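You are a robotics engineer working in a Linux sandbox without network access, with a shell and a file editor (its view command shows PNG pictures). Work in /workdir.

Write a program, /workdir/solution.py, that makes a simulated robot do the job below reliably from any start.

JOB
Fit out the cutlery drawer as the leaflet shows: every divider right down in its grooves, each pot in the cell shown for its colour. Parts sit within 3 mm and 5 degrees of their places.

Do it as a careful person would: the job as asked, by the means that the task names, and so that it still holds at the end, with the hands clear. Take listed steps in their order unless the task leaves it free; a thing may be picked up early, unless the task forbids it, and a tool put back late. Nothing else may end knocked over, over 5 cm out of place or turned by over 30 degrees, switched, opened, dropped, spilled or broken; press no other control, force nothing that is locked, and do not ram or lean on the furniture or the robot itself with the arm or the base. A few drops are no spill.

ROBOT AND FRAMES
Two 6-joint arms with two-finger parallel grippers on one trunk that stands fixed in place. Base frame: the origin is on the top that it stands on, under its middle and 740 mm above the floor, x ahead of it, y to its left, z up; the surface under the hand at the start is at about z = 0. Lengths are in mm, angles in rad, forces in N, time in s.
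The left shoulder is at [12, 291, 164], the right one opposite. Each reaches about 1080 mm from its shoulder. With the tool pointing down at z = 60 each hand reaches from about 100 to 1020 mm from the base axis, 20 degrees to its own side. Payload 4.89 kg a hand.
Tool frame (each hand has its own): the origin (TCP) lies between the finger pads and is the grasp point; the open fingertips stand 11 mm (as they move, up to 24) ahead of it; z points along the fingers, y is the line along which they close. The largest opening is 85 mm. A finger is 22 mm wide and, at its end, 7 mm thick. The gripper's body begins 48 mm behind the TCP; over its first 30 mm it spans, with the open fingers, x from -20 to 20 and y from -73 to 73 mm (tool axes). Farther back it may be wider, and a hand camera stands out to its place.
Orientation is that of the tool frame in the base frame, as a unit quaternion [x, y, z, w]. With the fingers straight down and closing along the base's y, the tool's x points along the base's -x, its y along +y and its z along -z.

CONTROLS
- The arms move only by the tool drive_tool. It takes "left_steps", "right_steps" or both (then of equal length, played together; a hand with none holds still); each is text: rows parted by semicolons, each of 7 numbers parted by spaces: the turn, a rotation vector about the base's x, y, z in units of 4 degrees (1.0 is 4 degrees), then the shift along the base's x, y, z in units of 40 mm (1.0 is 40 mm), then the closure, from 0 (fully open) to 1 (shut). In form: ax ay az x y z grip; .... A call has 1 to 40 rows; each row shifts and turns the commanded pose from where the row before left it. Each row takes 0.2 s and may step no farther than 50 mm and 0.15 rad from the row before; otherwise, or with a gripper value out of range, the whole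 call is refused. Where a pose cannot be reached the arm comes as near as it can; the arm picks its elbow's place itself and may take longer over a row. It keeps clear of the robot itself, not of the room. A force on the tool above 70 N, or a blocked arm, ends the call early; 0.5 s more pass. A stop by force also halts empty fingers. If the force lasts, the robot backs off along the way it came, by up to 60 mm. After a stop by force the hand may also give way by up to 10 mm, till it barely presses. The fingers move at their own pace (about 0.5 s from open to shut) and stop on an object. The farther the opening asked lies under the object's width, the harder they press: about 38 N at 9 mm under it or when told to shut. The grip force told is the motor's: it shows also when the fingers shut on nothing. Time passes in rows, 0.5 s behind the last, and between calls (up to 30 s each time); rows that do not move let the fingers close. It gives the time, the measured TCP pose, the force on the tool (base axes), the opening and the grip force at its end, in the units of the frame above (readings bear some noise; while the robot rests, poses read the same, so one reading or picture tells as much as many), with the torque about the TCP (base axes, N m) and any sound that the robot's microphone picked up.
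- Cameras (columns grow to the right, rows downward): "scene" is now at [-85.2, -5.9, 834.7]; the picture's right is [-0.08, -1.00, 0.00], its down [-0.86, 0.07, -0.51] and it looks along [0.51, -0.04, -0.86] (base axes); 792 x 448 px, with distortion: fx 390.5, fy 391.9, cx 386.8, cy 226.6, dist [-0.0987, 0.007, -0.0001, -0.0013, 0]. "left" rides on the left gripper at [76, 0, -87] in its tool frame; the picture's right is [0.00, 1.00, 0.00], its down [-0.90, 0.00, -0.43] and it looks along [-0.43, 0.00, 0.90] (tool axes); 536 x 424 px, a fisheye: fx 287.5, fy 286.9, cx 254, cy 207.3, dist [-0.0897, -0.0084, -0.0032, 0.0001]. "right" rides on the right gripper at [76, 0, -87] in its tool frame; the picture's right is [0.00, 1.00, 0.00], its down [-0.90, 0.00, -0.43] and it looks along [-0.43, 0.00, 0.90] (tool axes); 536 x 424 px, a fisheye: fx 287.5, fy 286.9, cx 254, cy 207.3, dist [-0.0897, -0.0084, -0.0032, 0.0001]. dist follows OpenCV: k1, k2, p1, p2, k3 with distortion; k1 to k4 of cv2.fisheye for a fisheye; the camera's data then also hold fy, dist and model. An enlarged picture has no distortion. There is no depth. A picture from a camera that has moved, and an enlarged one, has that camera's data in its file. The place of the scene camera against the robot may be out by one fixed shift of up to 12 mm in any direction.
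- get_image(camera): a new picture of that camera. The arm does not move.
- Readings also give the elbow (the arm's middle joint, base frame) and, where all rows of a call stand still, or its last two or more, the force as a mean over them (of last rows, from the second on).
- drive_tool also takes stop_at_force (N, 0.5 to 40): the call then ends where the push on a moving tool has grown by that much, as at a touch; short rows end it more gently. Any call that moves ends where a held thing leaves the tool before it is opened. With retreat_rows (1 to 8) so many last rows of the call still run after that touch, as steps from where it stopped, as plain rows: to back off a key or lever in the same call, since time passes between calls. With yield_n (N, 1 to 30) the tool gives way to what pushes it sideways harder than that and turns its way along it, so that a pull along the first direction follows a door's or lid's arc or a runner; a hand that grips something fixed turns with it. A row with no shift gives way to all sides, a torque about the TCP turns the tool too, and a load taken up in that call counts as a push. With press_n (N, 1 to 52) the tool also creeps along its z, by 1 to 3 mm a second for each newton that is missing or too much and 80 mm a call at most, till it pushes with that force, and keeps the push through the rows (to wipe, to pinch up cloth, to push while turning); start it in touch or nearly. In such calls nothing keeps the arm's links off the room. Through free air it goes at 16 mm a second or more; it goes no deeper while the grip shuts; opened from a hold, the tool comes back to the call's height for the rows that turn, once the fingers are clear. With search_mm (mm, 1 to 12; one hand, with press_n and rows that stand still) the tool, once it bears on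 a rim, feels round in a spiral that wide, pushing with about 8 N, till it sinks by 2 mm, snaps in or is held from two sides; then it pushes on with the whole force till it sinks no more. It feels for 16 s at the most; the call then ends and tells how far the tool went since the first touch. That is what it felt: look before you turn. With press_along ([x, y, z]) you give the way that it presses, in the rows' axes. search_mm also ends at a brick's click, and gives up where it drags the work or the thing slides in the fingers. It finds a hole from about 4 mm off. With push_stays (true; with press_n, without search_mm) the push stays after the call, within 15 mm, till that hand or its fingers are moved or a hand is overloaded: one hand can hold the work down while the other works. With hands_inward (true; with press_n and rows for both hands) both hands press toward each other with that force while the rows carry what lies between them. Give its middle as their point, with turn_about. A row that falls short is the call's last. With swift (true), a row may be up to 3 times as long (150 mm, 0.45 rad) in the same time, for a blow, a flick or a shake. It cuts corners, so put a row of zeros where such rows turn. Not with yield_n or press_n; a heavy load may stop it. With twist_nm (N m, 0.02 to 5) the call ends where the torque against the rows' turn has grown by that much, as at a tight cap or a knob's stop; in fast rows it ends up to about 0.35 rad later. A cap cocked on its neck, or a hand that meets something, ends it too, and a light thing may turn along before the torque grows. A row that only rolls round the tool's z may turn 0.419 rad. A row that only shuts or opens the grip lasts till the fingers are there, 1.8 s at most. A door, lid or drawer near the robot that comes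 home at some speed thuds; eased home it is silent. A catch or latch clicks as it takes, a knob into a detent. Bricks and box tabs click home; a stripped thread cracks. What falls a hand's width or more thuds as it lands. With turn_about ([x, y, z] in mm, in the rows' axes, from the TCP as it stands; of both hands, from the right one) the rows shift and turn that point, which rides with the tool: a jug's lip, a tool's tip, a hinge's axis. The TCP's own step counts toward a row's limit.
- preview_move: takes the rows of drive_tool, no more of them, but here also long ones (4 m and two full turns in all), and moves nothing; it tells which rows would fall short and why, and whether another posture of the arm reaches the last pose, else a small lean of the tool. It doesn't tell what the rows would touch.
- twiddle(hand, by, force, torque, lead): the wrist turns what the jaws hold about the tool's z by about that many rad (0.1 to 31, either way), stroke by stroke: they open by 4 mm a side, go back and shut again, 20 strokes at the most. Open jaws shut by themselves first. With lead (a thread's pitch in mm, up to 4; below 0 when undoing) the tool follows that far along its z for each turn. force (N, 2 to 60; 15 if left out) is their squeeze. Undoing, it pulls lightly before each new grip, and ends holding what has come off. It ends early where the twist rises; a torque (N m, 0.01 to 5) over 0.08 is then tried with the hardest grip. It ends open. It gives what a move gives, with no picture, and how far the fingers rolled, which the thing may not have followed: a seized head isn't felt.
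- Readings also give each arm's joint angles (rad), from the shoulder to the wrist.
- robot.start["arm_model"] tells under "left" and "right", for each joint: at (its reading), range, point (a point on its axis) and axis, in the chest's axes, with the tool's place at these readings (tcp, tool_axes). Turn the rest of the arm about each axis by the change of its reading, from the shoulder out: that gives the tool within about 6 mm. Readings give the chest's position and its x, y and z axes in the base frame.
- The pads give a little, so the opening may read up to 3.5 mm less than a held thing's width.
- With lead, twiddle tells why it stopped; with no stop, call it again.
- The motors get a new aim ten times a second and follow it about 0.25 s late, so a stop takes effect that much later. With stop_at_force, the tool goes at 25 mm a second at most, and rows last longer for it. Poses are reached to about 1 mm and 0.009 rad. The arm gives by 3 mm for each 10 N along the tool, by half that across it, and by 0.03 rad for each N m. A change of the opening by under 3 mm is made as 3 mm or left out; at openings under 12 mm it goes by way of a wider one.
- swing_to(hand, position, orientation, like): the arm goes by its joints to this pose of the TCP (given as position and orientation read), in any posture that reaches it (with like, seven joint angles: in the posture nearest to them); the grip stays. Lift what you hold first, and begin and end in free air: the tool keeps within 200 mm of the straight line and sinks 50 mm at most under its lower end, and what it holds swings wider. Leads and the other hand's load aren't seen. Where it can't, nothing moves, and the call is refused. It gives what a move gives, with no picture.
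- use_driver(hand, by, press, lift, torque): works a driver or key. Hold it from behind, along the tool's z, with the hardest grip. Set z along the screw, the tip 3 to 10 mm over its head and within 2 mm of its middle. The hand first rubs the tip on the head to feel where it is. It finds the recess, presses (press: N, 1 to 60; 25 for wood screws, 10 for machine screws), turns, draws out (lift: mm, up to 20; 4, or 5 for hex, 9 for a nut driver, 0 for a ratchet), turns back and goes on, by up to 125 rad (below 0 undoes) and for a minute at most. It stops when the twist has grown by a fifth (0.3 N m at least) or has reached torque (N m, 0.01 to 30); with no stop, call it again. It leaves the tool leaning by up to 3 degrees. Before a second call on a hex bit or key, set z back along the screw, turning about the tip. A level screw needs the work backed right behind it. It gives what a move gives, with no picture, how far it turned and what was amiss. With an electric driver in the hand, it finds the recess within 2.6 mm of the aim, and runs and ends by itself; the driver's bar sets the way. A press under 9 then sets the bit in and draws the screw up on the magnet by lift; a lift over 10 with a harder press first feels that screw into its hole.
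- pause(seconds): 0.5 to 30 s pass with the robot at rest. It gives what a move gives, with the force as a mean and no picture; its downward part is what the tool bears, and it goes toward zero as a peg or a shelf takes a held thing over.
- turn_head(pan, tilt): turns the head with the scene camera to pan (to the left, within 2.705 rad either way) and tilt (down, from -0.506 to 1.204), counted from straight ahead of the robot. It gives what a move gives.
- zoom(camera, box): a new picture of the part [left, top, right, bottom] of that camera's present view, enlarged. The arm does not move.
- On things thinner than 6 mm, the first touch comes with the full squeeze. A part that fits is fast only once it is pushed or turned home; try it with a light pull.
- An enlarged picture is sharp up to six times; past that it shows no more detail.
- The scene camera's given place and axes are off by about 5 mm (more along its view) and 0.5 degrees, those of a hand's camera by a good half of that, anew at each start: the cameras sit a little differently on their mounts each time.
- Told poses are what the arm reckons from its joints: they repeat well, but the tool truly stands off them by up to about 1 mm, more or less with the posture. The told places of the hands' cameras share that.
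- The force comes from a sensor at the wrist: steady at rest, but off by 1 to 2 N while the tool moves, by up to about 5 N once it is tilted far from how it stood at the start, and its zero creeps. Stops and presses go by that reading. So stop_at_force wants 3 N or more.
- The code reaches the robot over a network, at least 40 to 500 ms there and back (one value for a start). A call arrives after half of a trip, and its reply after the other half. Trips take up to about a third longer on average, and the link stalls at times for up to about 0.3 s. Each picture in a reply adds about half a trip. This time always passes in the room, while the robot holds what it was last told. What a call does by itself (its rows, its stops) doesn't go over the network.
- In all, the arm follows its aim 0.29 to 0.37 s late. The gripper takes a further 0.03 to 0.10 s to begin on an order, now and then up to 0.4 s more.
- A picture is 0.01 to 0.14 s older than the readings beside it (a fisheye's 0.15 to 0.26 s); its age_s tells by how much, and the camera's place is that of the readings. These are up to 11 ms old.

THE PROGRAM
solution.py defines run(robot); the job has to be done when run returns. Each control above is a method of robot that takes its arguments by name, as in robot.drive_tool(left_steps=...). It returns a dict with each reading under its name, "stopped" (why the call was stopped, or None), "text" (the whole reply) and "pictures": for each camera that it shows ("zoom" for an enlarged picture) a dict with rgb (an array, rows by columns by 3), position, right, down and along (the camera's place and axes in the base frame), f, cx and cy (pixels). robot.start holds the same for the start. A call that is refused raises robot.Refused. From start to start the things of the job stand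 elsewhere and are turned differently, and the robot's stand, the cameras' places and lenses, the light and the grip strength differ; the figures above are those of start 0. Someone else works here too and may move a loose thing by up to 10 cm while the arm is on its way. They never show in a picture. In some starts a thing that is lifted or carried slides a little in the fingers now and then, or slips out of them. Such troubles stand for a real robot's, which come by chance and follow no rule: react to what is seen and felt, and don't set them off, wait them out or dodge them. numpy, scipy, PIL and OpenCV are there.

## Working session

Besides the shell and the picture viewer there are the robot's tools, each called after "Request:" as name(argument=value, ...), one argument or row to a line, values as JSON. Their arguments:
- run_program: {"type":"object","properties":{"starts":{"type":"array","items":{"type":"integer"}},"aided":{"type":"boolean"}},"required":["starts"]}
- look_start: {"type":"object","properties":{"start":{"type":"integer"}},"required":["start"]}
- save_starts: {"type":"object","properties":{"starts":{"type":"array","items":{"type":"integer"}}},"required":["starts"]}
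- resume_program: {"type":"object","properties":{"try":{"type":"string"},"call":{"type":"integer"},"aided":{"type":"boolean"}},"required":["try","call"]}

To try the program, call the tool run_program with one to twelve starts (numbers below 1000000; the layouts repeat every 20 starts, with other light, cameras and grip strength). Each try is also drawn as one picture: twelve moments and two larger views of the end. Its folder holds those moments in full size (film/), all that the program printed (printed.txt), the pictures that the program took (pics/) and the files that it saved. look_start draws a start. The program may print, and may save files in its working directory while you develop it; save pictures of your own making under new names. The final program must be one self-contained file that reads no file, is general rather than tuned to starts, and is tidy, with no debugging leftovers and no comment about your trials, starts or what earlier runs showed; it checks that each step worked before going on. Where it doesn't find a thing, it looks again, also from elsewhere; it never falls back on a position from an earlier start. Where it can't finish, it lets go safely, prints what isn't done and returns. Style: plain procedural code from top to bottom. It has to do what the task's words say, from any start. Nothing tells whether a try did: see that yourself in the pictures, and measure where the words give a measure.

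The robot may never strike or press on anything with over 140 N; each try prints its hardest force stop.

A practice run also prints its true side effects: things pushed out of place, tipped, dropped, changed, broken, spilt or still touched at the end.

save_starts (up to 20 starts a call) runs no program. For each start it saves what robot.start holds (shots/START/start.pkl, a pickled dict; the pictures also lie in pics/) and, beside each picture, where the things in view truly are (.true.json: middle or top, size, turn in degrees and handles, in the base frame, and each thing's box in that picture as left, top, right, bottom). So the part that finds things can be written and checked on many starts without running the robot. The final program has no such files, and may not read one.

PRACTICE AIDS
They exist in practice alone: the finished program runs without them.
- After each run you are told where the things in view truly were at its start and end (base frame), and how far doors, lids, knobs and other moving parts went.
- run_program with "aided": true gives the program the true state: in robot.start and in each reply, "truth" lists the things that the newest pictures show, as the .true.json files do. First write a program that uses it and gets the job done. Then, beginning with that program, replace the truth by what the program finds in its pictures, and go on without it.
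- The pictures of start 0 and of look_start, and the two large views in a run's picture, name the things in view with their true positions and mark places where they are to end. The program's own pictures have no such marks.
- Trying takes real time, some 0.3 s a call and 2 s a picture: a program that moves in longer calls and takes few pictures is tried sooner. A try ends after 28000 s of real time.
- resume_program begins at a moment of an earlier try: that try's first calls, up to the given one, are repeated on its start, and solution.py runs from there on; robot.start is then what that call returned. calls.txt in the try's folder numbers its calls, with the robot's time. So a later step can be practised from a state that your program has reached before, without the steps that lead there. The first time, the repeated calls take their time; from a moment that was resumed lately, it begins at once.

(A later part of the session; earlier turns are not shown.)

```bash
cd /workdir; cat src/a_geometry.py src/b_motion.py
```

```text
"""Fit out a cutlery drawer as its leaflet shows.

Everything is located by fitting edge models to camera pictures. Lengths are in mm, angles in
degrees, and a pose is a 4x4 matrix in the base frame. A "thing" is a dict with a kind and a pose.
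"""
from contextlib import suppress
from itertools import permutations, product
from types import SimpleNamespace

import cv2
import numpy as np
from numpy.linalg import inv, norm
from scipy.spatial.transform import Rotation

# The kit. The drawer's frame lies in the middle of its floor, x to the back and y to the left.
# A part's frame lies in its middle, x along its length and z up.
BOARD_TOP = 12
FLOOR_TOP = 20
WALL_HEIGHT = 56
LANE_WIDTH = 77.5
LANES = LANE_WIDTH * np.array([1.5, 0.5, -0.5, -1.5])
SHORT_X, CROSS_X, POT_X = -40, 58, 91.5
SIZES = {
    "lengthwise divider": (247, 10, 50),
    "cross divider": (307, 10, 50),
    "short divider": (71, 10, 50),
    "green pot": (65, 54, 54),
    "white pot": (65, 54, 54),
}

SIDES = {"left": 1, "right": -1}
TRAVEL_HEIGHT = 165
STATIONS = (((0, 40, 240), 100), ((20, 0, 180), 0), ((0, -40, 220), -100))  # for views of the drawer

state = SimpleNamespace()


class Mishap(Exception):
    """A step went wrong, but another attempt may put it right."""


class Unfinished(Exception):
    """The job cannot be carried on."""


# ---------------------------------------------------------------- geometry

def frame(position=(0, 0, 0), turn=(0, 0, 0)):
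    """Pose from a position and a rotation vector."""
    pose = np.eye(4)
    pose[:3, :3] = Rotation.from_rotvec(turn, degrees=True).as_matrix()
    pose[:3, 3] = position
    return pose


def turn_of(pose):
    return Rotation.from_matrix(pose[:3, :3]).as_rotvec(degrees=True)


def twist_of(pose):
    return np.r_[pose[:3, 3], turn_of(pose)]


def apply(pose, points):
    return np.asarray(points, float) @ pose[:3, :3].T + pose[:3, 3]


def raised(pose, height):
    return frame((0, 0, height)) @ pose


def upright_tool(position, yaw):
    return frame(position, (0, 0, yaw)) @ frame(turn=(0, 180, 0))


def as_boxes(limits):
    """Rows of (x0, x1, y0, y1, z0, z1) as an array of low and high corners."""
    return np.sort(np.array(limits, float).reshape(-1, 3, 2), axis=2).transpose(0, 2, 1)


def runs(flags):
    """First and one-past-last index of each run of true values."""
    steps = np.diff(np.r_[0, flags.astype(int), 0])
    return zip(np.flatnonzero(steps > 0), np.flatnonzero(steps < 0))


def carve(solids, cuts):
    """Boxes with boxes cut out of them: gives the solid boxes that remain, and their edges."""
    every = as_boxes([*solids, *cuts])
    ticks = [np.unique(every[:, :, axis]) for axis in range(3)]
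    cells = np.stack(np.meshgrid(*[(t[1:] + t[:-1]) / 2 for t in ticks], indexing="ij"), -1)
    full = np.zeros(cells.shape[:3], bool)
    for index, (low, high) in enumerate(every):
        full[((cells > low) & (cells < high)).all(-1)] = index < len(solids)
    boxes = [(*ticks[0][[i, i + 1]], *ticks[1][list(run)], *ticks[2][[k, k + 1]])
             for i, k in np.argwhere(full.any(1)) for run in runs(full[i, :, k])]
    edges = []
    for axis in range(3):
        order = np.roll([0, 1, 2], -axis)
        grid = np.pad(full, 1).transpose(order)[1:-1]
        sharp = grid[:, 1:, 1:] ^ grid[:, :-1, 1:] ^ grid[:, 1:, :-1] ^ grid[:, :-1, :-1]
        edges += [[np.roll([ticks[axis][end], ticks[order[1]][j], ticks[order[2]][k]], axis) for end in run]
                  for j, k in np.argwhere(sharp.any(0)) for run in runs(sharp[:, j, k])]
    return boxes, edges


def pot_shape():
    """A pot is rounded, so its edges show as rings and posts a little off its box."""
    boxes, _ = carve([(-30.8, 30.8, -25.3, 25.3, -26.4, 26.4)], [(-29.7, 29.7, -24.2, 24.2, -24.2, 30)])
    edges = [[(a * 31.3, b * 25.8, -20), (a * 31.3, b * 25.8, 20)] for a, b in product((-1, 1), repeat=2)]
    for (inset, z), side in product(((-0.3, 26.4), (2.9, 26.4), (1.7, -26.4), (2.8, -24.2)), (-1, 1)):
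        x, y = 32.5 - inset, 27 - inset
        edges += [[(-27, side * y, z), (27, side * y, z)], [(side * x, -21.5, z), (side * x, 21.5, z)]]
    return boxes, edges


def build_models():
    """For each kind of thing its solid boxes, its edges cut into short pieces, and where its colour shows."""
    ribs = LANE_WIDTH * np.array([-1, 0, 1])
    shapes = {
        "drawer": carve([(-132, 132, -162, 162, -8, WALL_HEIGHT), (-150, -132, -175, 175, -8, 72)],
                        [(-120, 120, -150, 150, 0, 60),
                         (SHORT_X - 5.4, SHORT_X + 5.4, -152.65, 152.65, 0, 60),
                         (CROSS_X - 5.4, CROSS_X + 5.4, -154.5, 154.5, 0, 60),
                         *[(-124.5, 124.5, y - 5.4, y + 5.4, 0, 60) for y in ribs]]),
        "lengthwise divider": carve([(-123.5, 123.5, -5, 5, -25, 25)],
                                    [(CROSS_X - 6, CROSS_X + 6, -6, 6, 0, 30),
                                     (SHORT_X - 5.4, SHORT_X + 5.4, 2.35, 6, -30, 30),
                                     (SHORT_X - 5.4, SHORT_X + 5.4, -2.35, -6, -30, 30)]),
        "cross divider": carve([(-153.5, 153.5, -5, 5, -25, 25)], [(x - 6, x + 6, -6, 6, -30, 0) for x in ribs]),
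        "short divider": carve([(-35.5, 35.5, -5, 5, -25, 25)], []),
        "green pot": pot_shape(),
        "white pot": pot_shape(),
    }
    models = {}
    for kind, (boxes, edges) in shapes.items():
        middles, halves, weights = [], [], []
        for first, last in np.array(edges, float):
            count = max(1, int(norm(last - first) / 6))
            middles += [first + (index + 0.5) / count * (last - first) for index in range(count)]
            halves += [0.35 / count * (last - first)] * count
            weights += [min(1, 2 / np.sqrt(count))] * count
        core = np.array(list(product(np.linspace(-0.4, 0.4, 5), (-0.3, 0.3), (-0.3, 0.3))))
        models[kind] = {"boxes": as_boxes(boxes), "middles": np.array(middles), "halves": np.array(halves),
                        "weights": np.array(weights), "core": core * SIZES.get(kind, (150, 300, 0)),
                        "colour": "brown" if "divider" in kind else kind.split()[0] if "pot" in kind else "any"}
    return models


MODELS = build_models()
CUBE_TURNS = [frame(turn=turn) for turn in Rotation.create_group("O").as_rotvec(degrees=True)]
ROLLS = np.array([frame(turn=(roll, 0, 0)) for roll in range(0, 360, 8)])
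HALF_TURNS = [np.diag(signs) for signs in ((1., 1, 1, 1), (-1., -1, 1, 1), (1., -1, -1, 1), (-1., 1, -1, 1))]
SYMMETRIES = {kind: HALF_TURNS[:{"lengthwise divider": 1, "short divider": 4}.get(kind, 2)] for kind in SIZES}


def fingertip(opening):
    """How far the fingertips stand ahead of the TCP."""
    return np.sqrt(57 ** 2 - (opening / 2 - 6.5) ** 2) - 33


def gripper_boxes(opening):
    """The gripper in the tool frame; the camera's housing comes last."""
    tip, pad = fingertip(opening), opening / 2
    fingers = [(-11, 11, pad, pad + 7, tip - 38, tip),
               (-9, 9, pad + 7, pad + 13, tip - 45, tip - 6),
               (-19, 19, pad + 1, pad + 31, tip - 58, tip - 39),
               (-20, 20, 0.6 * pad, 62 + 0.25 * pad, -95, tip - 55)]
    mirrored = [(x0, x1, -y0, -y1, z0, z1) for x0, x1, y0, y1, z0, z1 in fingers]
    return as_boxes([*fingers, *mirrored, (-20, 20, -30, 30, -95, -48), (-40, 40, -45, 45, -300, -80),
                     (-58, -38, -14, 14, -125, -80), (40, 100, -15, 15, -115, -75)])


# ---------------------------------------------------------------- moving

def tool_pose(hand):
    pose = frame(state.reading[hand + "_position"])
    pose[:3, :3] = Rotation.from_quat(state.reading[hand + "_orientation"]).as_matrix()
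    return pose


def opening_of(hand):
    return state.reading[hand + "_width"]


def heading(hand, pose):
    """The tool's yaw at which the wrist stands in the middle of its range."""
    x, y, _ = apply(pose, (0, 0, -200)) - (60, 420 * SIDES[hand], 0)
    return np.degrees(np.arctan2(y, x) + SIDES[hand] * np.arcsin(min(1, 127 / np.hypot(x, y))))


def split(hand, pose):
    """A tool pose as position, lean and yaw, the yaw counted within the wrist's range."""
    lean = np.cross((0, 0, -1), pose[:3, 2])
    lean *= np.degrees(np.arctan2(norm(lean), -pose[2, 2])) / (norm(lean) + 1e-12)
    yaw, middle = turn_of(frame(turn=-lean) @ pose @ frame(turn=(0, 180, 0)))[2], heading(hand, pose)
    return np.r_[pose[:3, 3], lean[:2], middle + (yaw - middle + 180) % 360 - 180]


def way_between(hand, first, last, pace, turn_pace):
    """Evenly spaced tool poses from one pose to another."""
    first, last = split(hand, first), split(hand, last)
    count = int(max(norm((last - first)[:3]) / pace, norm((last - first)[3:]) / turn_pace)) + 1
    return [frame(step[:3], (*step[3:5], 0)) @ upright_tool((0, 0, 0), step[5])
            for step in np.linspace(first, last, count + 1)[1:]]


def rows_through(hand, poses):
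    rows = [(*turn_of(pose @ inv(last)) / 4, *(pose - last)[:3, 3] / 40, state.closure[hand])
            for last, pose in zip([tool_pose(hand), *poses], poses)]
    return {hand + "_steps": "; ".join(" ".join(f"{value:.5f}" for value in row) for row in rows)}


def reachable(hand, *poses):
    """Whether the hand can go through these poses one after the other."""
    way = [tool_pose(hand)]
    for pose in poses:
        way += way_between(hand, way[-1], pose, 200, 60)
    return (all(abs(split(hand, pose)[5] - heading(hand, pose)) < 165 for pose in poses)
            and "fall short" not in state.robot.preview_move(**rows_through(hand, way[1:]))["text"])


def drive(hand, poses, **options):
    """Go through poses, one to a row; tell whether nothing stopped that."""
    state.reading = state.robot.drive_tool(**rows_through(hand, poses), **options)
    stopped = state.reading["stopped"] or ""
    for holder, grip in state.held.items():
        if opening_of(holder) < grip["width"] - 5 or (holder == hand and "left the tool" in stopped):
            del state.held[holder]
            state.astray = tool_pose(holder)[:3, 3]
            raise Mishap(f"a {grip['kind']} slipped out of the fingers")
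    return not stopped


def move(hand, goal, pace=28, **options):
    """Go straight to a pose; tell whether nothing stopped that."""
    way = way_between(hand, tool_pose(hand), goal, pace, 6.5) + [goal]
    return all(drive(hand, way[first:first + 40], **options) for first in range(0, len(way), 40))


def feel_to(hand, goal, force=6):
    """Go slowly toward a pose, up to a touch; tell whether the way was free."""
    return move(hand, goal, 5, stop_at_force=force)


def at_height(pose, height):
    return raised(pose, height - pose[2, 3])


def travel(hand, goal, height=TRAVEL_HEIGHT):
    """Go to a pose in free air, by a way that keeps above everything on the top."""
    here = tool_pose(hand)
    way = [at_height(here, height)] * int(here[2, 3] < height - 5) + [at_height(goal, max(height, goal[2, 3]))]
    for pose in way + [goal] * int(goal[2, 3] < height):
        if not move(hand, pose):
            raise Mishap("the arm met something on its way")


def settle(hand, goal, half_length):
    """Bring the hand to a pose more exactly than one move does, by hops that free the joints' play."""
    for _ in range(6):
        error = inv(goal) @ tool_pose(hand)
        sway = abs(np.radians(turn_of(error)[2])) * half_length
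        if abs(error[1, 3]) + sway < 0.3 and abs(error[0, 3]) < 0.5:
            break
        drive(hand, [raised(goal, 12) @ frame(turn=(0, 0, 3.5 * (sway > 0.15))), goal, goal])


def set_opening(hand, opening):
    state.closure[hand] = float(np.clip(1 - opening / 85, 0, 1))
    drive(hand, [tool_pose(hand)] * 2)


def park(hand):
    """Take a hand out to its side, clear of the work and of the scene camera's view."""
    rest = upright_tool((560, 650 * SIDES[hand], 370), 0)
    if norm((tool_pose(hand) - rest)[:3, 3]) > 20:
        travel(hand, rest, 340)


def use(hand):
    for other in SIDES:
        if other != hand:
            park(other)
```

```bash
cd /workdir; cat src/c_vision.py src/d_find.py
```

```text
# ---------------------------------------------------------------- pictures

def make_view(camera, picture):
    """A picture with its camera's pose and the grippers that may hide things in it."""
    told = np.eye(4)
    told[:3] = np.column_stack([picture[key] for key in ("right", "down", "along", "position")])
    hands = [(tool_pose(hand), gripper_boxes(opening_of(hand))[:-1 if hand == camera else None])
             for hand in SIDES]
    image = cv2.GaussianBlur(picture["rgb"].astype(np.float32), (0, 0), 0.7)
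    return dict(picture, image=image, unexplained=np.ones(image.shape[:2], np.float32), mount=state.mounts[camera], told=told, pose=np.eye(4), hands=hands)


def look(camera):
    view = make_view(camera, state.robot.get_image(camera=camera)["pictures"][camera])
    if camera == "scene":
        state.scene = view
    return view


def look_from(hand, pose):
    """A view of a hand's camera from a tool pose, or from as near to it as the arm reaches."""
    for _ in range(8 * (abs(twist_of(inv(pose) @ tool_pose(hand))).max() > 5)):
        if reachable(hand, pose):
            travel(hand, pose)
            break
        pose = frame(0.12 * ((480, 200 * SIDES[hand], 260) - pose[:3, 3])) @ pose
    return look(hand)


def zoom_on(points, margin=12):
    """An enlarged view of the scene camera that shows these points."""
    pixels, size = project(state.scene, points), np.array(state.scene["image"].shape[1::-1])
    low = (pixels.min(0) - margin).clip(0, size - 30)
    box = np.r_[low, (pixels.max(0) + margin).clip(low + 30, size)]
    return make_view("scene", state.robot.zoom(camera="scene", box=box.tolist())["pictures"]["zoom"])


def eye_of(view):
    """The camera's pose: as told, corrected for its mount and for this one view."""
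    return view["told"] @ view["mount"]["pose"] @ view["pose"]


def project(view, points):
    local = apply(inv(eye_of(view)), points)
    depth = np.maximum(local[..., 2], 1e-3)
    x, y = local[..., 0] / depth, local[..., 1] / depth
    r2 = x * x + y * y + 1e-12
    if view.get("model") == "fisheye":
        angle = np.arctan(np.sqrt(r2))
        scale = angle * np.polyval([*view["dist"][::-1], 1], angle * angle) / np.sqrt(r2)
        x, y = x * scale, y * scale
    elif "dist" in view:
        k1, k2, p1, p2, k3 = view["dist"]
        scale = np.polyval([k3, k2, k1, 1], np.minimum(r2, 3))
        x, y = (x * scale + 2 * p1 * x * y + p2 * (r2 + 2 * x * x),
                y * scale + 2 * p2 * x * y + p1 * (r2 + 2 * y * y))
    return np.stack([view["cx"] + view["f"] * x, view["cy"] + view.get("fy", view["f"]) * y], -1)


def in_picture(view, pixels, margin=5):
    inside = ((pixels > margin) & (pixels < np.array(view["image"].shape[1::-1]) - margin)).all(-1)
    if view.get("model") == "fisheye":
        inside &= norm(pixels - (view["cx"], view["cy"]), axis=-1) < 0.9 * view["f"]
    return inside


def sample(view, pixels):
    """Colours at a two-dimensional array of pixel positions."""
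    return cv2.remap(view["image"], pixels.astype(np.float32), None, cv2.INTER_LINEAR,
                     borderMode=cv2.BORDER_REPLICATE)


def pick(view, values, pixels, outside):
    """Entries of a picture-sized array at pixel positions."""
    shown = in_picture(view, pixels)
    columns, rows = np.moveaxis(np.round(pixels * shown[..., None]).astype(int), -1, 0)
    return np.where(shown, values[rows, columns], outside)


def in_sight(view, points, things):
    """Which points lie in the picture with no thing and no gripper in front of them."""
    seen = in_picture(view, project(view, points))
    eye = eye_of(view)[:3, 3]
    for pose, boxes in view["hands"] + [(t["pose"], MODELS[t["kind"]]["boxes"]) for t in things]:
        start = apply(inv(pose), points[seen])
        ray = apply(inv(pose), eye) - start
        length = norm(ray, axis=1, keepdims=True)
        cuts = (boxes[None] - start[:, None, None]) * (length / (ray + 1e-9))[:, None, None]
        enters, leaves = cuts.min(2).max(2).clip(0), np.minimum(cuts.max(2).min(2), length)
        seen[seen] = (leaves - enters).clip(0).sum(1) < 0.3
    return seen


# ---------------------------------------------------------------- fitting edge models

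def find_edges(view, thing, others, reach):
    """Look across each visible edge piece of a thing for the real edge, up to reach mm away.

    Gives the pieces' places, how their picture moves with them (px per mm), the real edges'
    offsets (px), how distinct these are (0 to 1) and how much each piece counts.
    """
    model = MODELS[thing["kind"]]
    points = apply(thing["pose"], model["middles"])
    halves = model["halves"] @ thing["pose"][:3, :3].T
    along = project(view, points + halves) - project(view, points - halves)
    seen = in_sight(view, points, [thing, *others]) & (norm(along, axis=1) > 1.2)
    points, along = points[seen], along[seen]
    if not len(points):
        return points, points, *np.zeros((3, 0))
    across = along[:, ::-1] * (-1, 1) / norm(along, axis=1, keepdims=True)
    pixels = project(view, points)
    slope = ((project(view, points[:, None] + 0.1 * np.eye(3)) - pixels[:, None]) * across[:, None]).sum(2) / 0.1
    reach_px = np.clip(reach * norm(slope, axis=1, keepdims=True), 1.5, 24)
    offsets = np.arange(-np.ceil(reach_px.max()) - 2, np.ceil(reach_px.max()) + 2.1, 0.5)
    lines = pixels[:, None] + offsets[:, None] * across[:, None]
    profile = np.mean([sample(view, lines + s * along[:, None]) for s in np.linspace(-0.5, 0.5, 5)], axis=0)
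    step = norm(profile[:, 4:] - profile[:, :-4], axis=2) + 1e-6
    before, here, after, offsets = step[:, :-2], step[:, 1:-1], step[:, 2:], offsets[3:-3]
    peaks = (here >= after) & (here > before) & (abs(offsets) <= reach_px)
    merit = peaks * np.sqrt(here) * np.exp(-(offsets / reach_px) ** 2)
    best = np.arange(len(points)), merit.argmax(1)
    fraction = (after - before) / np.maximum(4 * here - 2 * before - 2 * after, 1e-6)
    contrast = here / (norm(profile[:, 3:-3], axis=2) + 40)
    distinct = np.clip((contrast[best] - 0.015) / 0.06, 0, 1) * peaks[best]
    return points, slope, offsets[best[1]] + 0.5 * fraction[best].clip(-1, 1), distinct, model["weights"][seen]


def refine(views, things, free, reaches, others=()):
    """Fit the things' edges to the views by moving the free items.

    Each free item (a thing, a view or a camera mount) comes with its expected pose and with how
    far it may be off that, in three shifts and three turns. Others only hide what lies behind them.
    """
    stiffness = 1 / np.concatenate([spread for _, _, spread in free]) ** 2
    total = np.concatenate([twist_of(inv(expected) @ item["pose"]) for item, expected, _ in free])
    for reach in reaches:
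        rows, offsets, weights, widths = [], [], [], []
        for view, thing in product(views, things):
            rest = [other for other in (*things, *others) if other is not thing]
            points, slope, offset, distinct, _ = find_edges(view, thing, rest, reach)
            row = np.zeros((len(points), len(free), 6))
            for index, (item, _, _) in enumerate(free):
                if item is thing or item is view or item is view["mount"]:
                    pose, sign = (thing["pose"], 1) if item is thing else (eye_of(view), -1)
                    lever = np.radians(np.cross(points - pose[:3, 3], slope))
                    row[:, index] = sign * np.hstack([slope @ pose[:3, :3], lever @ pose[:3, :3]])
            rows.append(row.reshape(-1, len(total)))
            offsets.append(offset)
            weights.append(distinct)
            widths.append(np.maximum(0.4, 0.25 * reach * norm(slope, axis=1)))
        rows, offsets, weights, widths = map(np.concatenate, (rows, offsets, weights, widths))
        change = np.zeros(len(total))
        for loosened in (3, 2, 1.4, 1, 1):
            trust = weights / (1 + ((offsets - rows @ change) / (loosened * widths)) ** 2) / (0.6 + widths ** 2)
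            change = np.linalg.solve(rows.T * trust @ rows + np.diag(stiffness),
                                     rows.T @ (trust * offsets) - stiffness * total)
        total += change
        for (item, expected, _), twist in zip(free, total.reshape(-1, 6)):
            item["pose"] = expected @ frame(twist[:3], twist[3:])


def rated(views, thing, others=()):
    """The thing with its support (the share of its visible edges that the views confirm) and its evidence."""
    confirmed, visible = 0, 4
    for view in views:
        points, slope, offset, distinct, weights = find_edges(view, thing, others, 1.2)
        weights = weights * pick(view, view["unexplained"], project(view, points), 1)
        confirmed += weights @ (distinct * np.exp(-offset ** 2 / (1 + (0.7 * norm(slope, axis=1)) ** 2)))
        visible += weights.sum()
    return dict(thing, support=confirmed / visible, evidence=confirmed - 0.35 * visible)


def explain(views, things):
    """Mark the edges of known things in the views, so that nothing else is fitted to them."""
    for view, thing in product(views, things):
        model = MODELS[thing["kind"]]
        seen = in_sight(view, apply(thing["pose"], model["middles"]), things)
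        ends = [apply(thing["pose"], (model["middles"] + side * model["halves"])[seen]) for side in (-1.5, 1.5)]
        cv2.polylines(view["unexplained"], list(np.round(project(view, np.stack(ends, 1))).astype(np.int32)), False, 0.1, 2)


# ---------------------------------------------------------------- searching

def edge_field(view, blur):
    """Complex map of edges: its size tells how distinct they are, half its angle their normal."""
    logs = np.log(view["image"] + 25)
    doubled = ((cv2.Sobel(logs, -1, 1, 0) + 1j * cv2.Sobel(logs, -1, 0, 1)) ** 2).sum(2)
    field = doubled / (abs(doubled) + 0.15) * view["unexplained"]
    return cv2.GaussianBlur(field.real, (0, 0), blur) + 1j * cv2.GaussianBlur(field.imag, (0, 0), blur)


def variations(pose, *steps):
    """The pose shifted and turned by every combination of steps along and about its own axes."""
    return [pose @ frame(step[:3], step[3:]) for step in product(*steps)]


def apply_each(poses, points):
    return points @ poses[:, :3, :3].transpose(0, 2, 1) + poses[:, None, :3, 3]


def edge_match(view, middles, halves, blur):
    """From -1 to 1: how well the view shows an edge along each short piece, give or take blur mm."""
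    first, last = project(view, middles - halves), project(view, middles + halves)
    distance = norm(middles - eye_of(view)[:3, 3], axis=-1).mean() if middles.size else 1e3
    field = pick(view, edge_field(view, blur * view["f"] / distance), (first + last) / 2, 0)
    return -(field * np.exp(-2j * np.angle((last - first) @ (1, 1j)))).real


def best_apart(scores, marks, gap, count):
    """Indices of the best scores whose marks lie at least a gap apart."""
    scores, chosen = scores.copy(), []
    while len(chosen) < count and scores.max(initial=-np.inf) > -np.inf:
        chosen.append(scores.argmax())
        scores[norm(marks - marks[chosen[-1]], axis=2).max(1) < gap] = -np.inf
    return chosen


def best_fit(views, kind, guesses, spread, reach, others=(), tries=3):
    """Fit a thing from the guesses that match best, and give the fit with the most support."""
    guesses, model = np.array(guesses), MODELS[kind]
    middle = {"kind": kind, "pose": guesses[len(guesses) // 2]}
    match = np.zeros(len(guesses))
    for view in views:
        seen = in_sight(view, apply(middle["pose"], model["middles"]), [middle, *others])
        halves = model["halves"][seen] @ guesses[:, :3, :3].transpose(0, 2, 1)
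        match += edge_match(view, apply_each(guesses, model["middles"][seen]), halves, reach / 2) @ model["weights"][seen]
    fits = []
    for index in best_apart(match, apply_each(guesses, model["middles"][::9]), 1.7 * reach, tries):
        thing = {"kind": kind, "pose": guesses[index]}
        refine(views, [thing], [(thing, thing["pose"], spread)], np.geomspace(1.5 * reach, 1.2, 4), others)
        fits.append(rated(views, thing, others))
    return max(fits, key=lambda thing: thing["support"])


def colour_likeness(colours, name):
    """From 0 to 1: how well white-balanced colours match a material."""
    red, green, blue = np.moveaxis(colours + 6, -1, 0)
    warm, verdant = (red - blue) / (red + blue), (2 * green - red - blue) / (2 * green + red + blue)
    margin = {
        "any": np.ones_like(warm),
        "green": (verdant - 0.09) / 0.06,
        "white": np.minimum(0.085 - abs(warm), 0.06 - abs(verdant)) / 0.05,
        "brown": np.minimum(np.interp(warm, (0.03, 0.15, 0.45), (-0.5, 0.25, 0.5)), (0.06 - verdant) / 0.05),
    }[name]
    return np.clip(0.5 + margin, 0.02, 1)


def colour_seen(view, pixels, name):
    return pick(view, colour_likeness(view["image"] / view["mount"]["white"], name), pixels, 0.5)


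def sweep(views, kind, rest, radius, cell):
    """Shift a thing level from a resting pose, and turn it, to where its edges and colour show.

    Gives the scores and poses of the peaks, the best first.
    """
    model = MODELS[kind]
    pieces, ways = (model[key][::2] @ rest[:3, :3].T for key in ("middles", "halves"))
    core = model["core"] @ rest[:3, :3].T
    points = np.vstack([pieces, core])
    heights, levels = np.unique(np.round(points[:, 2] / 1.25) * 1.25, return_inverse=True)
    reach, margin = int(radius / cell), int(norm(points[:, :2], axis=1).max() / cell) + 1
    axis = np.arange(-reach - margin, reach + margin + 1) * cell
    volume = np.stack(np.meshgrid(heights, axis, axis, indexing="ij")[::-1], -1) + rest[:3, 3]
    level, upright, likeness = (np.zeros(volume.shape[:3], t) for t in (np.complex64, np.float32, np.float32))
    for view in views:
        pixels = project(view, volume)
        blur = 0.6 * cell * view["f"] / norm(eye_of(view)[:3, 3] - rest[:3, 3])
        field = pick(view, edge_field(view, blur), pixels, 0)
        up, left, ahead = np.gradient(pixels @ (1, 1j))
        normal = np.sqrt(field).conj()
        level += abs(field) * np.exp(2j * np.arctan2((normal * left).real, (normal * ahead).real))
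        upright -= (field * np.exp(-2j * np.angle(up))).real
        likeness += colour_seen(view, pixels, model["colour"]) / len(views)
    best, best_yaw = np.zeros((2, 2 * reach + 1, 2 * reach + 1))
    for yaw in np.linspace(0, 180, 4 * (margin // 2), endpoint=False):
        turn = np.exp(1j * np.radians(yaw))
        corners = np.round(points[:, :2] @ (1, 1j) * turn / cell) + margin * (1 + 1j)
        windows = [np.s_[k, int(c.imag):int(c.imag) + len(best), int(c.real):int(c.real) + len(best)]
                   for k, c in zip(levels, corners)]
        phases = np.exp(-2j * np.angle(ways[:, :2] @ (1, 1j) * turn)).astype(np.complex64)
        score = sum(weight * (upright[window] if abs(way[2]) > 0.1 else -(level[window] * phase).real)
                    for window, way, phase, weight in zip(windows, ways, phases, model["weights"][::2].astype(np.float32)))
        score *= (sum(likeness[window] for window in windows[len(pieces):]) / len(core)) ** 2
        best_yaw[score > best] = yaw
        best = np.maximum(best, score)
    peaks = np.argwhere((best == cv2.dilate(best, np.ones((5, 5)))) & (best > 0))
    found = [(best[row, column] / len(views) / model["weights"][::2].sum(),
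              frame(rest[:3, 3] + cell * np.array([column - reach, row - reach, 0]), (0, 0, best_yaw[row, column]))
              @ frame(turn=turn_of(rest))) for row, column in peaks]
    return sorted(found, key=lambda entry: -entry[0])


# ---------------------------------------------------------------- the drawer, the cameras and the leaflet

def seated_at(place):
    return {"kind": place["kind"], "pose": state.drawer["pose"] @ place["pose"]}


def fixtures():
    """The drawer and the parts that sit in it."""
    return [state.drawer] + [seated_at(place) for place in state.places if place["filled"]]


def behind_leaflet(points):
    """How far points lie within the space that is left to the leaflet; negative outside it."""
    x, y, z = np.moveaxis(apply(inv(state.drawer["pose"]), points), -1, 0)
    return np.minimum(x - 205 - 0.35 * z, 230 - abs(y - state.leaflet_y))


def level_pose(pose):
    return frame((*pose[:2, 3], FLOOR_TOP), (0, 0, turn_of(pose)[2]))


def scene_views():
    """Views of the scene camera: first as it stands, then with the head turned other ways."""
    yield look("scene")
    for pan, tilt in ((0, 0.9), (0.25, 1), (-0.25, 1)):
        state.reading = state.robot.turn_head(pan=pan, tilt=tilt)
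        yield look("scene")


def find_drawer():
    """Find the drawer roughly with the scene camera."""
    for scene in scene_views():
        for _, pose in sweep([scene], "drawer", frame((380, 0, FLOOR_TOP), (0, 0, -90)), 240, 4)[:2]:
            view, shifts = zoom_on(apply(pose, MODELS["drawer"]["middles"])), range(-24, 25, 4)
            guesses = variations(pose, shifts, shifts, [0], [0], [0], (-2, 0, 2))
            fit = best_fit([view], "drawer", guesses, (10, 10, 10, 0.5, 0.5, 3), 4)
            if fit["support"] > 0.6:
                state.drawer = {"kind": "drawer", "pose": level_pose(fit["pose"])}
                return
    raise Unfinished("the drawer was not found")


def align_view(view, doubt):
    """Correct one view's pose so that the drawer shows where it is known to be; give the support."""
    (drawer, *parts), eye = fixtures(), eye_of(view)
    shifts = np.linspace(-doubt, doubt, 2 * int(doubt / 3) + 1)
    guesses = variations(drawer["pose"], shifts, shifts, shifts[1::3], [0], [0], [0])
    seen = best_fit([view], "drawer", guesses, (6, 6, 6, 0.5, 0.5, 1.5), 3, parts)
    view["pose"] = view["pose"] @ inv(eye) @ drawer["pose"] @ inv(seen["pose"]) @ eye
    return seen["support"]


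def floor_colour(view):
    """The colour of the empty drawer's grey floor, scaled to a mean of one."""
    points = apply(state.drawer["pose"], list(product(range(-60, 91, 10), range(-110, 111, 10), [0])))
    colour = np.percentile(sample(view, project(view, points[None]))[0], 25, axis=0)
    return colour / colour.mean()


def calibrate_hand(hand):
    """Find from views of the drawer where it stands, and how the hand's camera sits on its mount."""
    drawer, mount = state.drawer, state.mounts[hand]
    for shift in (0, 20, -20):
        views = [look_from(hand, drawer["pose"] @ frame((shift, 0, shift)) @ upright_tool(position, yaw))
                 for position, yaw in STATIONS]
        views = [view for view in views if align_view(view, 27) > 0.6]
        if len(views) == len(STATIONS):
            free = [(drawer, drawer["pose"], (15, 15, 0.3, 0.05, 0.05, 1.5)), (mount, np.eye(4), (3, 3, 5, 0.4, 0.4, 0.4))]
            free += [(view, np.eye(4), (0.4, 0.4, 0.4, 0.05, 0.05, 0.05)) for view in views]
            refine(views, [drawer], free, (1.5, 3, 2, 1.2, 1.2))
            mount["white"] = np.mean([floor_colour(view) for view in views], axis=0)
            note("calibrated", hand, twist_of(drawer["pose"]), twist_of(mount["pose"]), [round(rated([view], drawer)["support"], 2) for view in views])
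            if min(rated([view], drawer)["support"] for view in views) > 0.6:
                return
        park(hand)
        find_drawer()
        drawer = state.drawer
    raise Unfinished(f"the {hand} camera could not make out the drawer")


def calibrate_scene():
    view = zoom_on(apply(state.drawer["pose"], MODELS["drawer"]["middles"]))
    align_view(view, 27)
    view["mount"].update(white=floor_colour(view), pose=view["mount"]["pose"] @ view["pose"])


def find_plan(view):
    """Find the leaflet's plan of the drawer, on a sheet that leans back behind the drawer.

    Gives how well it matches, and the place on that sheet of each point of the drawn drawer.
    """
    def sheet(pixels):
        left, up = 450 - pixels[..., 0], 330 - pixels[..., 1]
        return apply(state.drawer["pose"], np.stack([210 + 0.35 * up, left, 0.94 * up], -1))

    pixels = project(view, sheet(np.stack(np.meshgrid(np.arange(900.0), np.arange(420.0)), -1)))
    wooden = colour_likeness(sample(view, pixels) / view["mount"]["white"], "brown") * in_picture(view, pixels)
    y, x = np.meshgrid(np.arange(180, -181, -3), np.arange(135, -121, -3))
    lines = (abs(y) > 150) | (x > 120) | (abs(x - CROSS_X) < 5) | (abs(abs(y % LANE_WIDTH) - LANE_WIDTH / 2) > 33.7)
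    drawing = cv2.GaussianBlur((lines & (abs(y) < 163) & (x < 133)).astype(np.float32), (0, 0), 1)
    grain = 0.2 * (np.indices((500, 1000)).sum(0) % 2).astype(np.float32)  # keeps blank areas from matching
    matches = []
    for turn, wide, high in product(range(-12, 13, 2), np.geomspace(0.75, 1.15, 12), (0.9, 1, 1.1)):
        warp = np.diag([wide, wide * high]) @ cv2.getRotationMatrix2D((450, 210), turn, 1)
        upright = cv2.warpAffine(wooden.astype(np.float32), warp, grain.shape[::-1]) + grain
        _, score, _, corner = cv2.minMaxLoc(cv2.matchTemplate(upright, drawing, cv2.TM_CCOEFF_NORMED))
        matches.append((score, corner, warp))
    score, corner, warp = max(matches, key=lambda match: match[0])
    drawn = np.stack([corner[0] + (180 - y) / 3, corner[1] + (135 - x) / 3, np.ones(x.shape)], -1)
    return score, x, y, sheet(drawn @ cv2.invertAffineTransform(warp).T)


def read_leaflet():
    """The places in the drawer, each with the kind of its part and the leaflet's step that fills it."""
    around = apply(state.drawer["pose"], list(product((200, 330), (-420, 420), (0, 270))))
    for _ in scene_views():
        score, x, y, points = find_plan(zoom_on(around))
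        view = zoom_on(points.reshape(-1, 3), 25)
        colours = sample(view, project(view, points)) / view["mount"]["white"]
        green, white, brown = (colour_likeness(colours, name) for name in ("green", "white", "brown"))
        pots, shorts = [], []
        for lane in LANES:
            middle = abs(y - lane) < 18
            pots.append((green - white)[middle & (abs(x - POT_X) < 12)].mean())
            shorts.append(np.where(middle & (abs(x - SHORT_X) < 20), brown, 0).sum(1).max() / middle[0].sum())
        note("plan", score, np.round(pots, 2), np.round(shorts, 2))
        if score > 0.5 and min(map(abs, pots)) > 0.3 and min(abs(share - 0.45) for share in shorts) > 0.15:
            state.leaflet_y = apply(inv(state.drawer["pose"]), points)[..., 1].mean() + 110
            places = [(2, "lengthwise divider", (0, y, 25), 0) for y in (-LANE_WIDTH, 0, LANE_WIDTH)]
            places += [(3, "cross divider", (CROSS_X, 0, 25), 90)]
            places += [(4, "short divider", (SHORT_X, y, 25), 90) for y, share in zip(LANES, shorts) if share > 0.45]
            places += [(5, "green pot" if tint > 0 else "white pot", (POT_X, y, 27), 90) for y, tint in zip(LANES, pots)]
            return [{"step": step, "kind": kind, "pose": frame(middle, (0, 0, yaw)), "filled": False}
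                    for step, kind, middle, yaw in places]
    raise Unfinished("the leaflet's plan could not be read")
```

```bash
cd /workdir; cat src/e_parts.py src/e_parts2.py
```

```text
# ---------------------------------------------------------------- finding parts

def colour_match(views, thing, others):
    """How much of a part's sides shows in its own colour."""
    sides = [(x, y, z) for x, y, z in product(np.linspace(-0.42, 0.42, 7), (-0.35, 0, 0.35), (-0.2, 0.1, 0.4))
             if y or abs(x) > 0.4]
    points = apply(thing["pose"], np.array(sides) * SIZES[thing["kind"]])
    likeness = [0.5]
    for view in views:
        colours = sample(view, project(view, points[None]))[0] / view["mount"]["white"]
        likeness.extend(colour_likeness(colours, MODELS[thing["kind"]]["colour"])[in_sight(view, points, others)])
    return np.mean(likeness)


def merit_of(views, fit, others):
    return fit["support"] * min(1, colour_match(views, fit, others) / 0.7)


def postures(kind, up):
    """The different ways in which a part can rest with one of its axes upright, its length along x."""
    distinct = []
    for turn in Rotation.create_group("O").as_rotvec(degrees=True):
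        pose = frame(turn=turn)
        length, width, _ = abs(pose[:3, :3]) @ SIZES[kind]
        alike = any(np.allclose(pose @ same, other) for same in SYMMETRIES[kind] for other in distinct)
        if (pose[2, up] if up == 2 else abs(pose[2, up])) > 0.5 and length > 0.8 * width and not alike:
            distinct.append(pose)
    return distinct


def fit_near(views, kind, pose, others):
    """Fit a part that rests roughly at a pose."""
    if "pot" in kind:
        top, shifts, tilts = frame((0, 0, 27)), (-3, 0, 3), (-16, -8, 0, 8, 16)
        trials = [(np.array(variations(pose @ top, shifts, shifts, (-7, 0, 7), tilt, tilt, (-5, 0, 5))) @ inv(top),
                   (5, 5, 5, doubt, doubt, 5), cost) for tilt, doubt, cost in (([0], 0.3, 0), (tilts, 5, 0.03))]
    else:
        slides = np.arange(-0.25, 0.25, 2 / SIZES[kind][0]) * SIZES[kind][0]
        trials = [(variations(pose, slides, range(-12, 13, 2), [0], [0], [0], [0]), (5, 5, 0.5, 0.3, 0.1, 3), 0)]
    fits = []
    for guesses, spread, cost in trials:
        fit = best_fit(views, kind, guesses, spread, 2.2, others, 2 if "pot" in kind else 4)
        fits.append(dict(fit, merit=merit_of(views, fit, others) - cost))
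    return max(fits, key=lambda fit: fit["merit"])


def search_parts(views, kind, centre, radius, up, ground, others):
    """Fits of parts of a kind near a centre that rest at about that height with that axis upright."""
    size, pot = np.array(SIZES[kind]), "pot" in kind
    fits = []
    for posture in postures(kind, up):
        peaks = sweep(views, kind, frame((*centre[:2], ground + size[up] / 2)) @ posture, radius, 3 if pot else 2)
        tried, taken = [], list(others)
        for score, pose in peaks:
            if score < 0.25 * peaks[0][0] or len(tried) == 7:
                break
            if (all(abs(apply(inv(other), pose[:3, 3]) / (size + 20)).max() > 0.2 for other in tried)
                    and not any(overlap({"kind": kind, "pose": pose}, other, 3) for other in taken)):
                tried.append(pose)
                fits.append(fit_near(views, kind, pose, others))
                taken += [fits[-1]] * int(fits[-1]["merit"] > 0.52)
    return fits


def depth_inside(points, pose, boxes):
    """How deep each point lies inside the boxes of a body; negative outside."""
    local = apply(inv(pose), points)[:, None]
    beyond = np.maximum(boxes[:, 0] - local, local - boxes[:, 1])
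    return -(norm(beyond.clip(0), axis=2) + beyond.max(2).clip(None, 0)).min(1)


def hull(kind):
    """The boxes that a thing fills, a part's hollows included."""
    return as_boxes([np.outer(SIZES[kind], (-0.5, 0.5)).ravel()]) if kind in SIZES else MODELS[kind]["boxes"]


def overlap(thing, other, gap=0):
    """Whether the core of a part lies in another thing, or within a gap of it."""
    core = np.array(list(product(np.linspace(-0.4, 0.4, 25), (-0.3, 0, 0.3), (-0.3, 0, 0.3)))) * SIZES[thing["kind"]]
    return depth_inside(apply(thing["pose"], core), other["pose"], hull(other["kind"])).max() > -gap


def keep_best(fits):
    kept = []
    for fit in sorted(fits, key=lambda fit: (fit["merit"] < 0.5, -fit["evidence"])):
        if not any(overlap(fit, other) for other in kept):
            kept.append(fit)
    return kept


def survey(hand, centre, radius, kinds):
    """Look at a place from three sides, and give the parts of these kinds that stand there."""
    use(hand)
    set_opening(hand, 85)
    yaws = (-115, 0, 115) if split(hand, tool_pose(hand))[5] < 0 else (115, 0, -115)
    views = [look_from(hand, frame((*centre[:2], 0), (0, 0, yaw)) @ upright_tool((-25, 0, 240), 0)) for yaw in yaws]
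    fits = []
    for kind in kinds:
        fits += search_parts(views, kind, centre, radius, 2, 7 if "pot" in kind else BOARD_TOP, fixtures())
    note("survey", things=keep_best(fits), views=views)
    return [fit for fit in keep_best(fits) if fit["merit"] > 0.5]


def picture_lines(view, centre, radius):
    """Straight edges that a view shows round a centre, as pairs of rays from the camera to their ends."""
    axis = np.arange(-radius, radius)
    pixels = project(view, np.stack([*np.meshgrid(axis, axis), np.zeros((len(axis),) * 2)], -1) + centre)
    image = 110 * np.log(sample(view, pixels) / 28 + 1) * in_picture(view, pixels)[..., None]
    found = [cv2.createLineSegmentDetector(quant=1.2).detect(image[..., colour].astype(np.uint8))[0] for colour in (0, 2)]
    ends = np.vstack([lines.reshape(-1, 2, 2) for lines in found if lines is not None] + [np.zeros((0, 2, 2))])
    ends = ends[norm(ends[:, 0] - ends[:, 1], axis=1) > 18]
    return np.pad(ends - radius, ((0, 0), (0, 0), (0, 1))) + centre - eye_of(view)[:3, 3]


def space_lines(views, centre, radius):
    """Straight edges in space near a centre, found where the lines of two views cut; the clearest first."""
    sights = [(eye_of(view)[:3, 3], picture_lines(view, np.r_[centre[:2], 50], radius + 60)) for view in views]
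    lines = []
    for (eye, rays), (other_eye, other_rays) in permutations(sights, 2):
        normals = np.cross(other_rays[:, 0], other_rays[:, 1])
        reach = (normals @ (other_eye - eye))[:, None] / (np.einsum("iek,jk->ije", rays, normals) + 1e-9)
        ends = (eye + reach[..., None] * rays[:, None]).reshape(-1, 2, 3)
        lines.append(ends[((ends[..., 2] > -3) & (ends[..., 2] < 140)).all(1)])
    lines = np.vstack(lines)
    ways = lines[:, 1:] - lines[:, :1]
    middles = lines[:, :1] + ways * np.linspace(0.1, 0.9, 6)[:, None]
    matches = np.sort([edge_match(view, middles, ways / 12, 0.7).mean(1) for view in views], axis=0)
    return lines, matches[-3] + 0.5 * matches.mean(0)


def poses_on_line(kind, line):
    """Poses in which a part has one of its outer edges along a line."""
    way, size = line[1] - line[0], np.array(SIZES[kind])
    along = frame(line.mean(0))
    along[:3, :3] = Rotation.align_vectors([way], [(1, 0, 0)])[0].as_matrix()
    rolls = along @ ROLLS
    poses = {}
    for turn in CUBE_TURNS:
        length, width, height = np.round(abs(turn[:3, :3]) @ size)
        if length > max(norm(way) - 4, size[0] / 2):
            slides = np.linspace(-0.5, 0.5, 3 if length < 100 else 7) * (length - norm(way))
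            poses[length, width] = [rolls @ frame((slide, width / 2, height / 2)) @ turn for slide in slides]
    return np.reshape(list(poses.values()), (-1, 4, 4))


def best_way_up(views, kind, guesses, spread, others):
    """The best fit among the ways in which a part can fill the same box."""
    size, turns = np.array(SIZES[kind]), []
    for turn in CUBE_TURNS:
        known = any(np.allclose(turn @ same, other) for same in SYMMETRIES[kind] for other in turns)
        turns += [turn] * (np.allclose(abs(turn[:3, :3]) @ size, size) and not known)
    fits = [best_fit(views, kind, np.array(guesses) @ turn, spread, 2.2, others, 2) for turn in turns]
    return max(fits, key=lambda fit: fit["evidence"])


def search_fallen(views, kind, centre, radius, others):
    """Fits of parts of a kind that lie any way up near a centre."""
    size, model = np.array(SIZES[kind]), MODELS[kind]
    corners = np.array(list(product((-0.5, 0.5), repeat=3))) * size
    lines, clearness = space_lines(views, centre, radius)
    lengths = norm(lines[:, 1] - lines[:, 0], axis=1)
    clearness[(lengths < size[0] / 6) | (lengths > size[0] + 4) | (behind_leaflet(lines.mean(1)) > 0)] = -np.inf
    chosen = best_apart(clearness, np.stack([lines.mean(1), abs(lines[:, 1] - lines[:, 0]) / 2], 1), 2.5, 250)
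    poses = np.vstack([poses_on_line(kind, line) for line in lines[chosen]] + [frame(centre)[None]])
    lowest = apply_each(poses, corners)[..., 2].min(1)
    poses = poses[(lowest > -4) & (lowest < 90) & (norm(poses[:, :2, 3] - centre[:2], axis=1) < radius)]
    inner = apply_each(poses, corners * 0.6)
    tint = np.mean([colour_seen(view, project(view, inner), model["colour"]).mean(1) for view in views], axis=0)
    keep = np.flatnonzero(tint > 0.5)
    for other in others:
        keep = keep[depth_inside(inner[keep].reshape(-1, 3), other["pose"], hull(other["kind"])).reshape(-1, 8).max(1) < 1]
    poses, tint, inner = poses[keep], tint[keep], inner[keep]
    pieces = np.s_[::len(model["middles"]) // 60 + 1]
    middles, halves = apply_each(poses, model["middles"][pieces]), model["halves"][pieces] @ poses[:, :3, :3].transpose(0, 2, 1)
    match = sum(edge_match(view, middles, halves, 1.2) @ model["weights"][pieces] for view in views) * tint ** 2
    outline = np.concatenate([poses[:, None, :3, 3], abs(poses[:, None, :3, :3]) @ size / 2], 1)
    fits, spread, slides = [], (5, 5, 5, 6, 6, 6), np.arange(-0.2, 0.2, 3 / size[0]) * size[0]
    for rank, index in enumerate(best_apart(match, outline, 6, 200)):
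        rivals = [fit["merit"] for fit in fits if overlap(fit, {"kind": kind, "pose": poses[index]})]
        if len(fits) < 36 and len(rivals) < 9 and max(rivals, default=0) < 0.7:
            fit = best_fit(views, kind, variations(poses[index], slides, [0], [0], [0], [0], [0]), spread, 2.2, others, 1)
            fits.append(dict(fit, merit=merit_of(views, fit, others), rank=rank))
    polished = []
    for fit in keep_best(fits)[:4]:
        guesses = variations(fit["pose"], slides, (-3, 0, 3), (-3, 0, 3), (-8, 0, 8), [0], [0])
        best = best_way_up(views, kind, guesses, spread, others)
        polished.append(dict(best, merit=merit_of(views, best, others), rank=fit["rank"]))
    state.dbg = len(lines), len(poses)
    return polished
```

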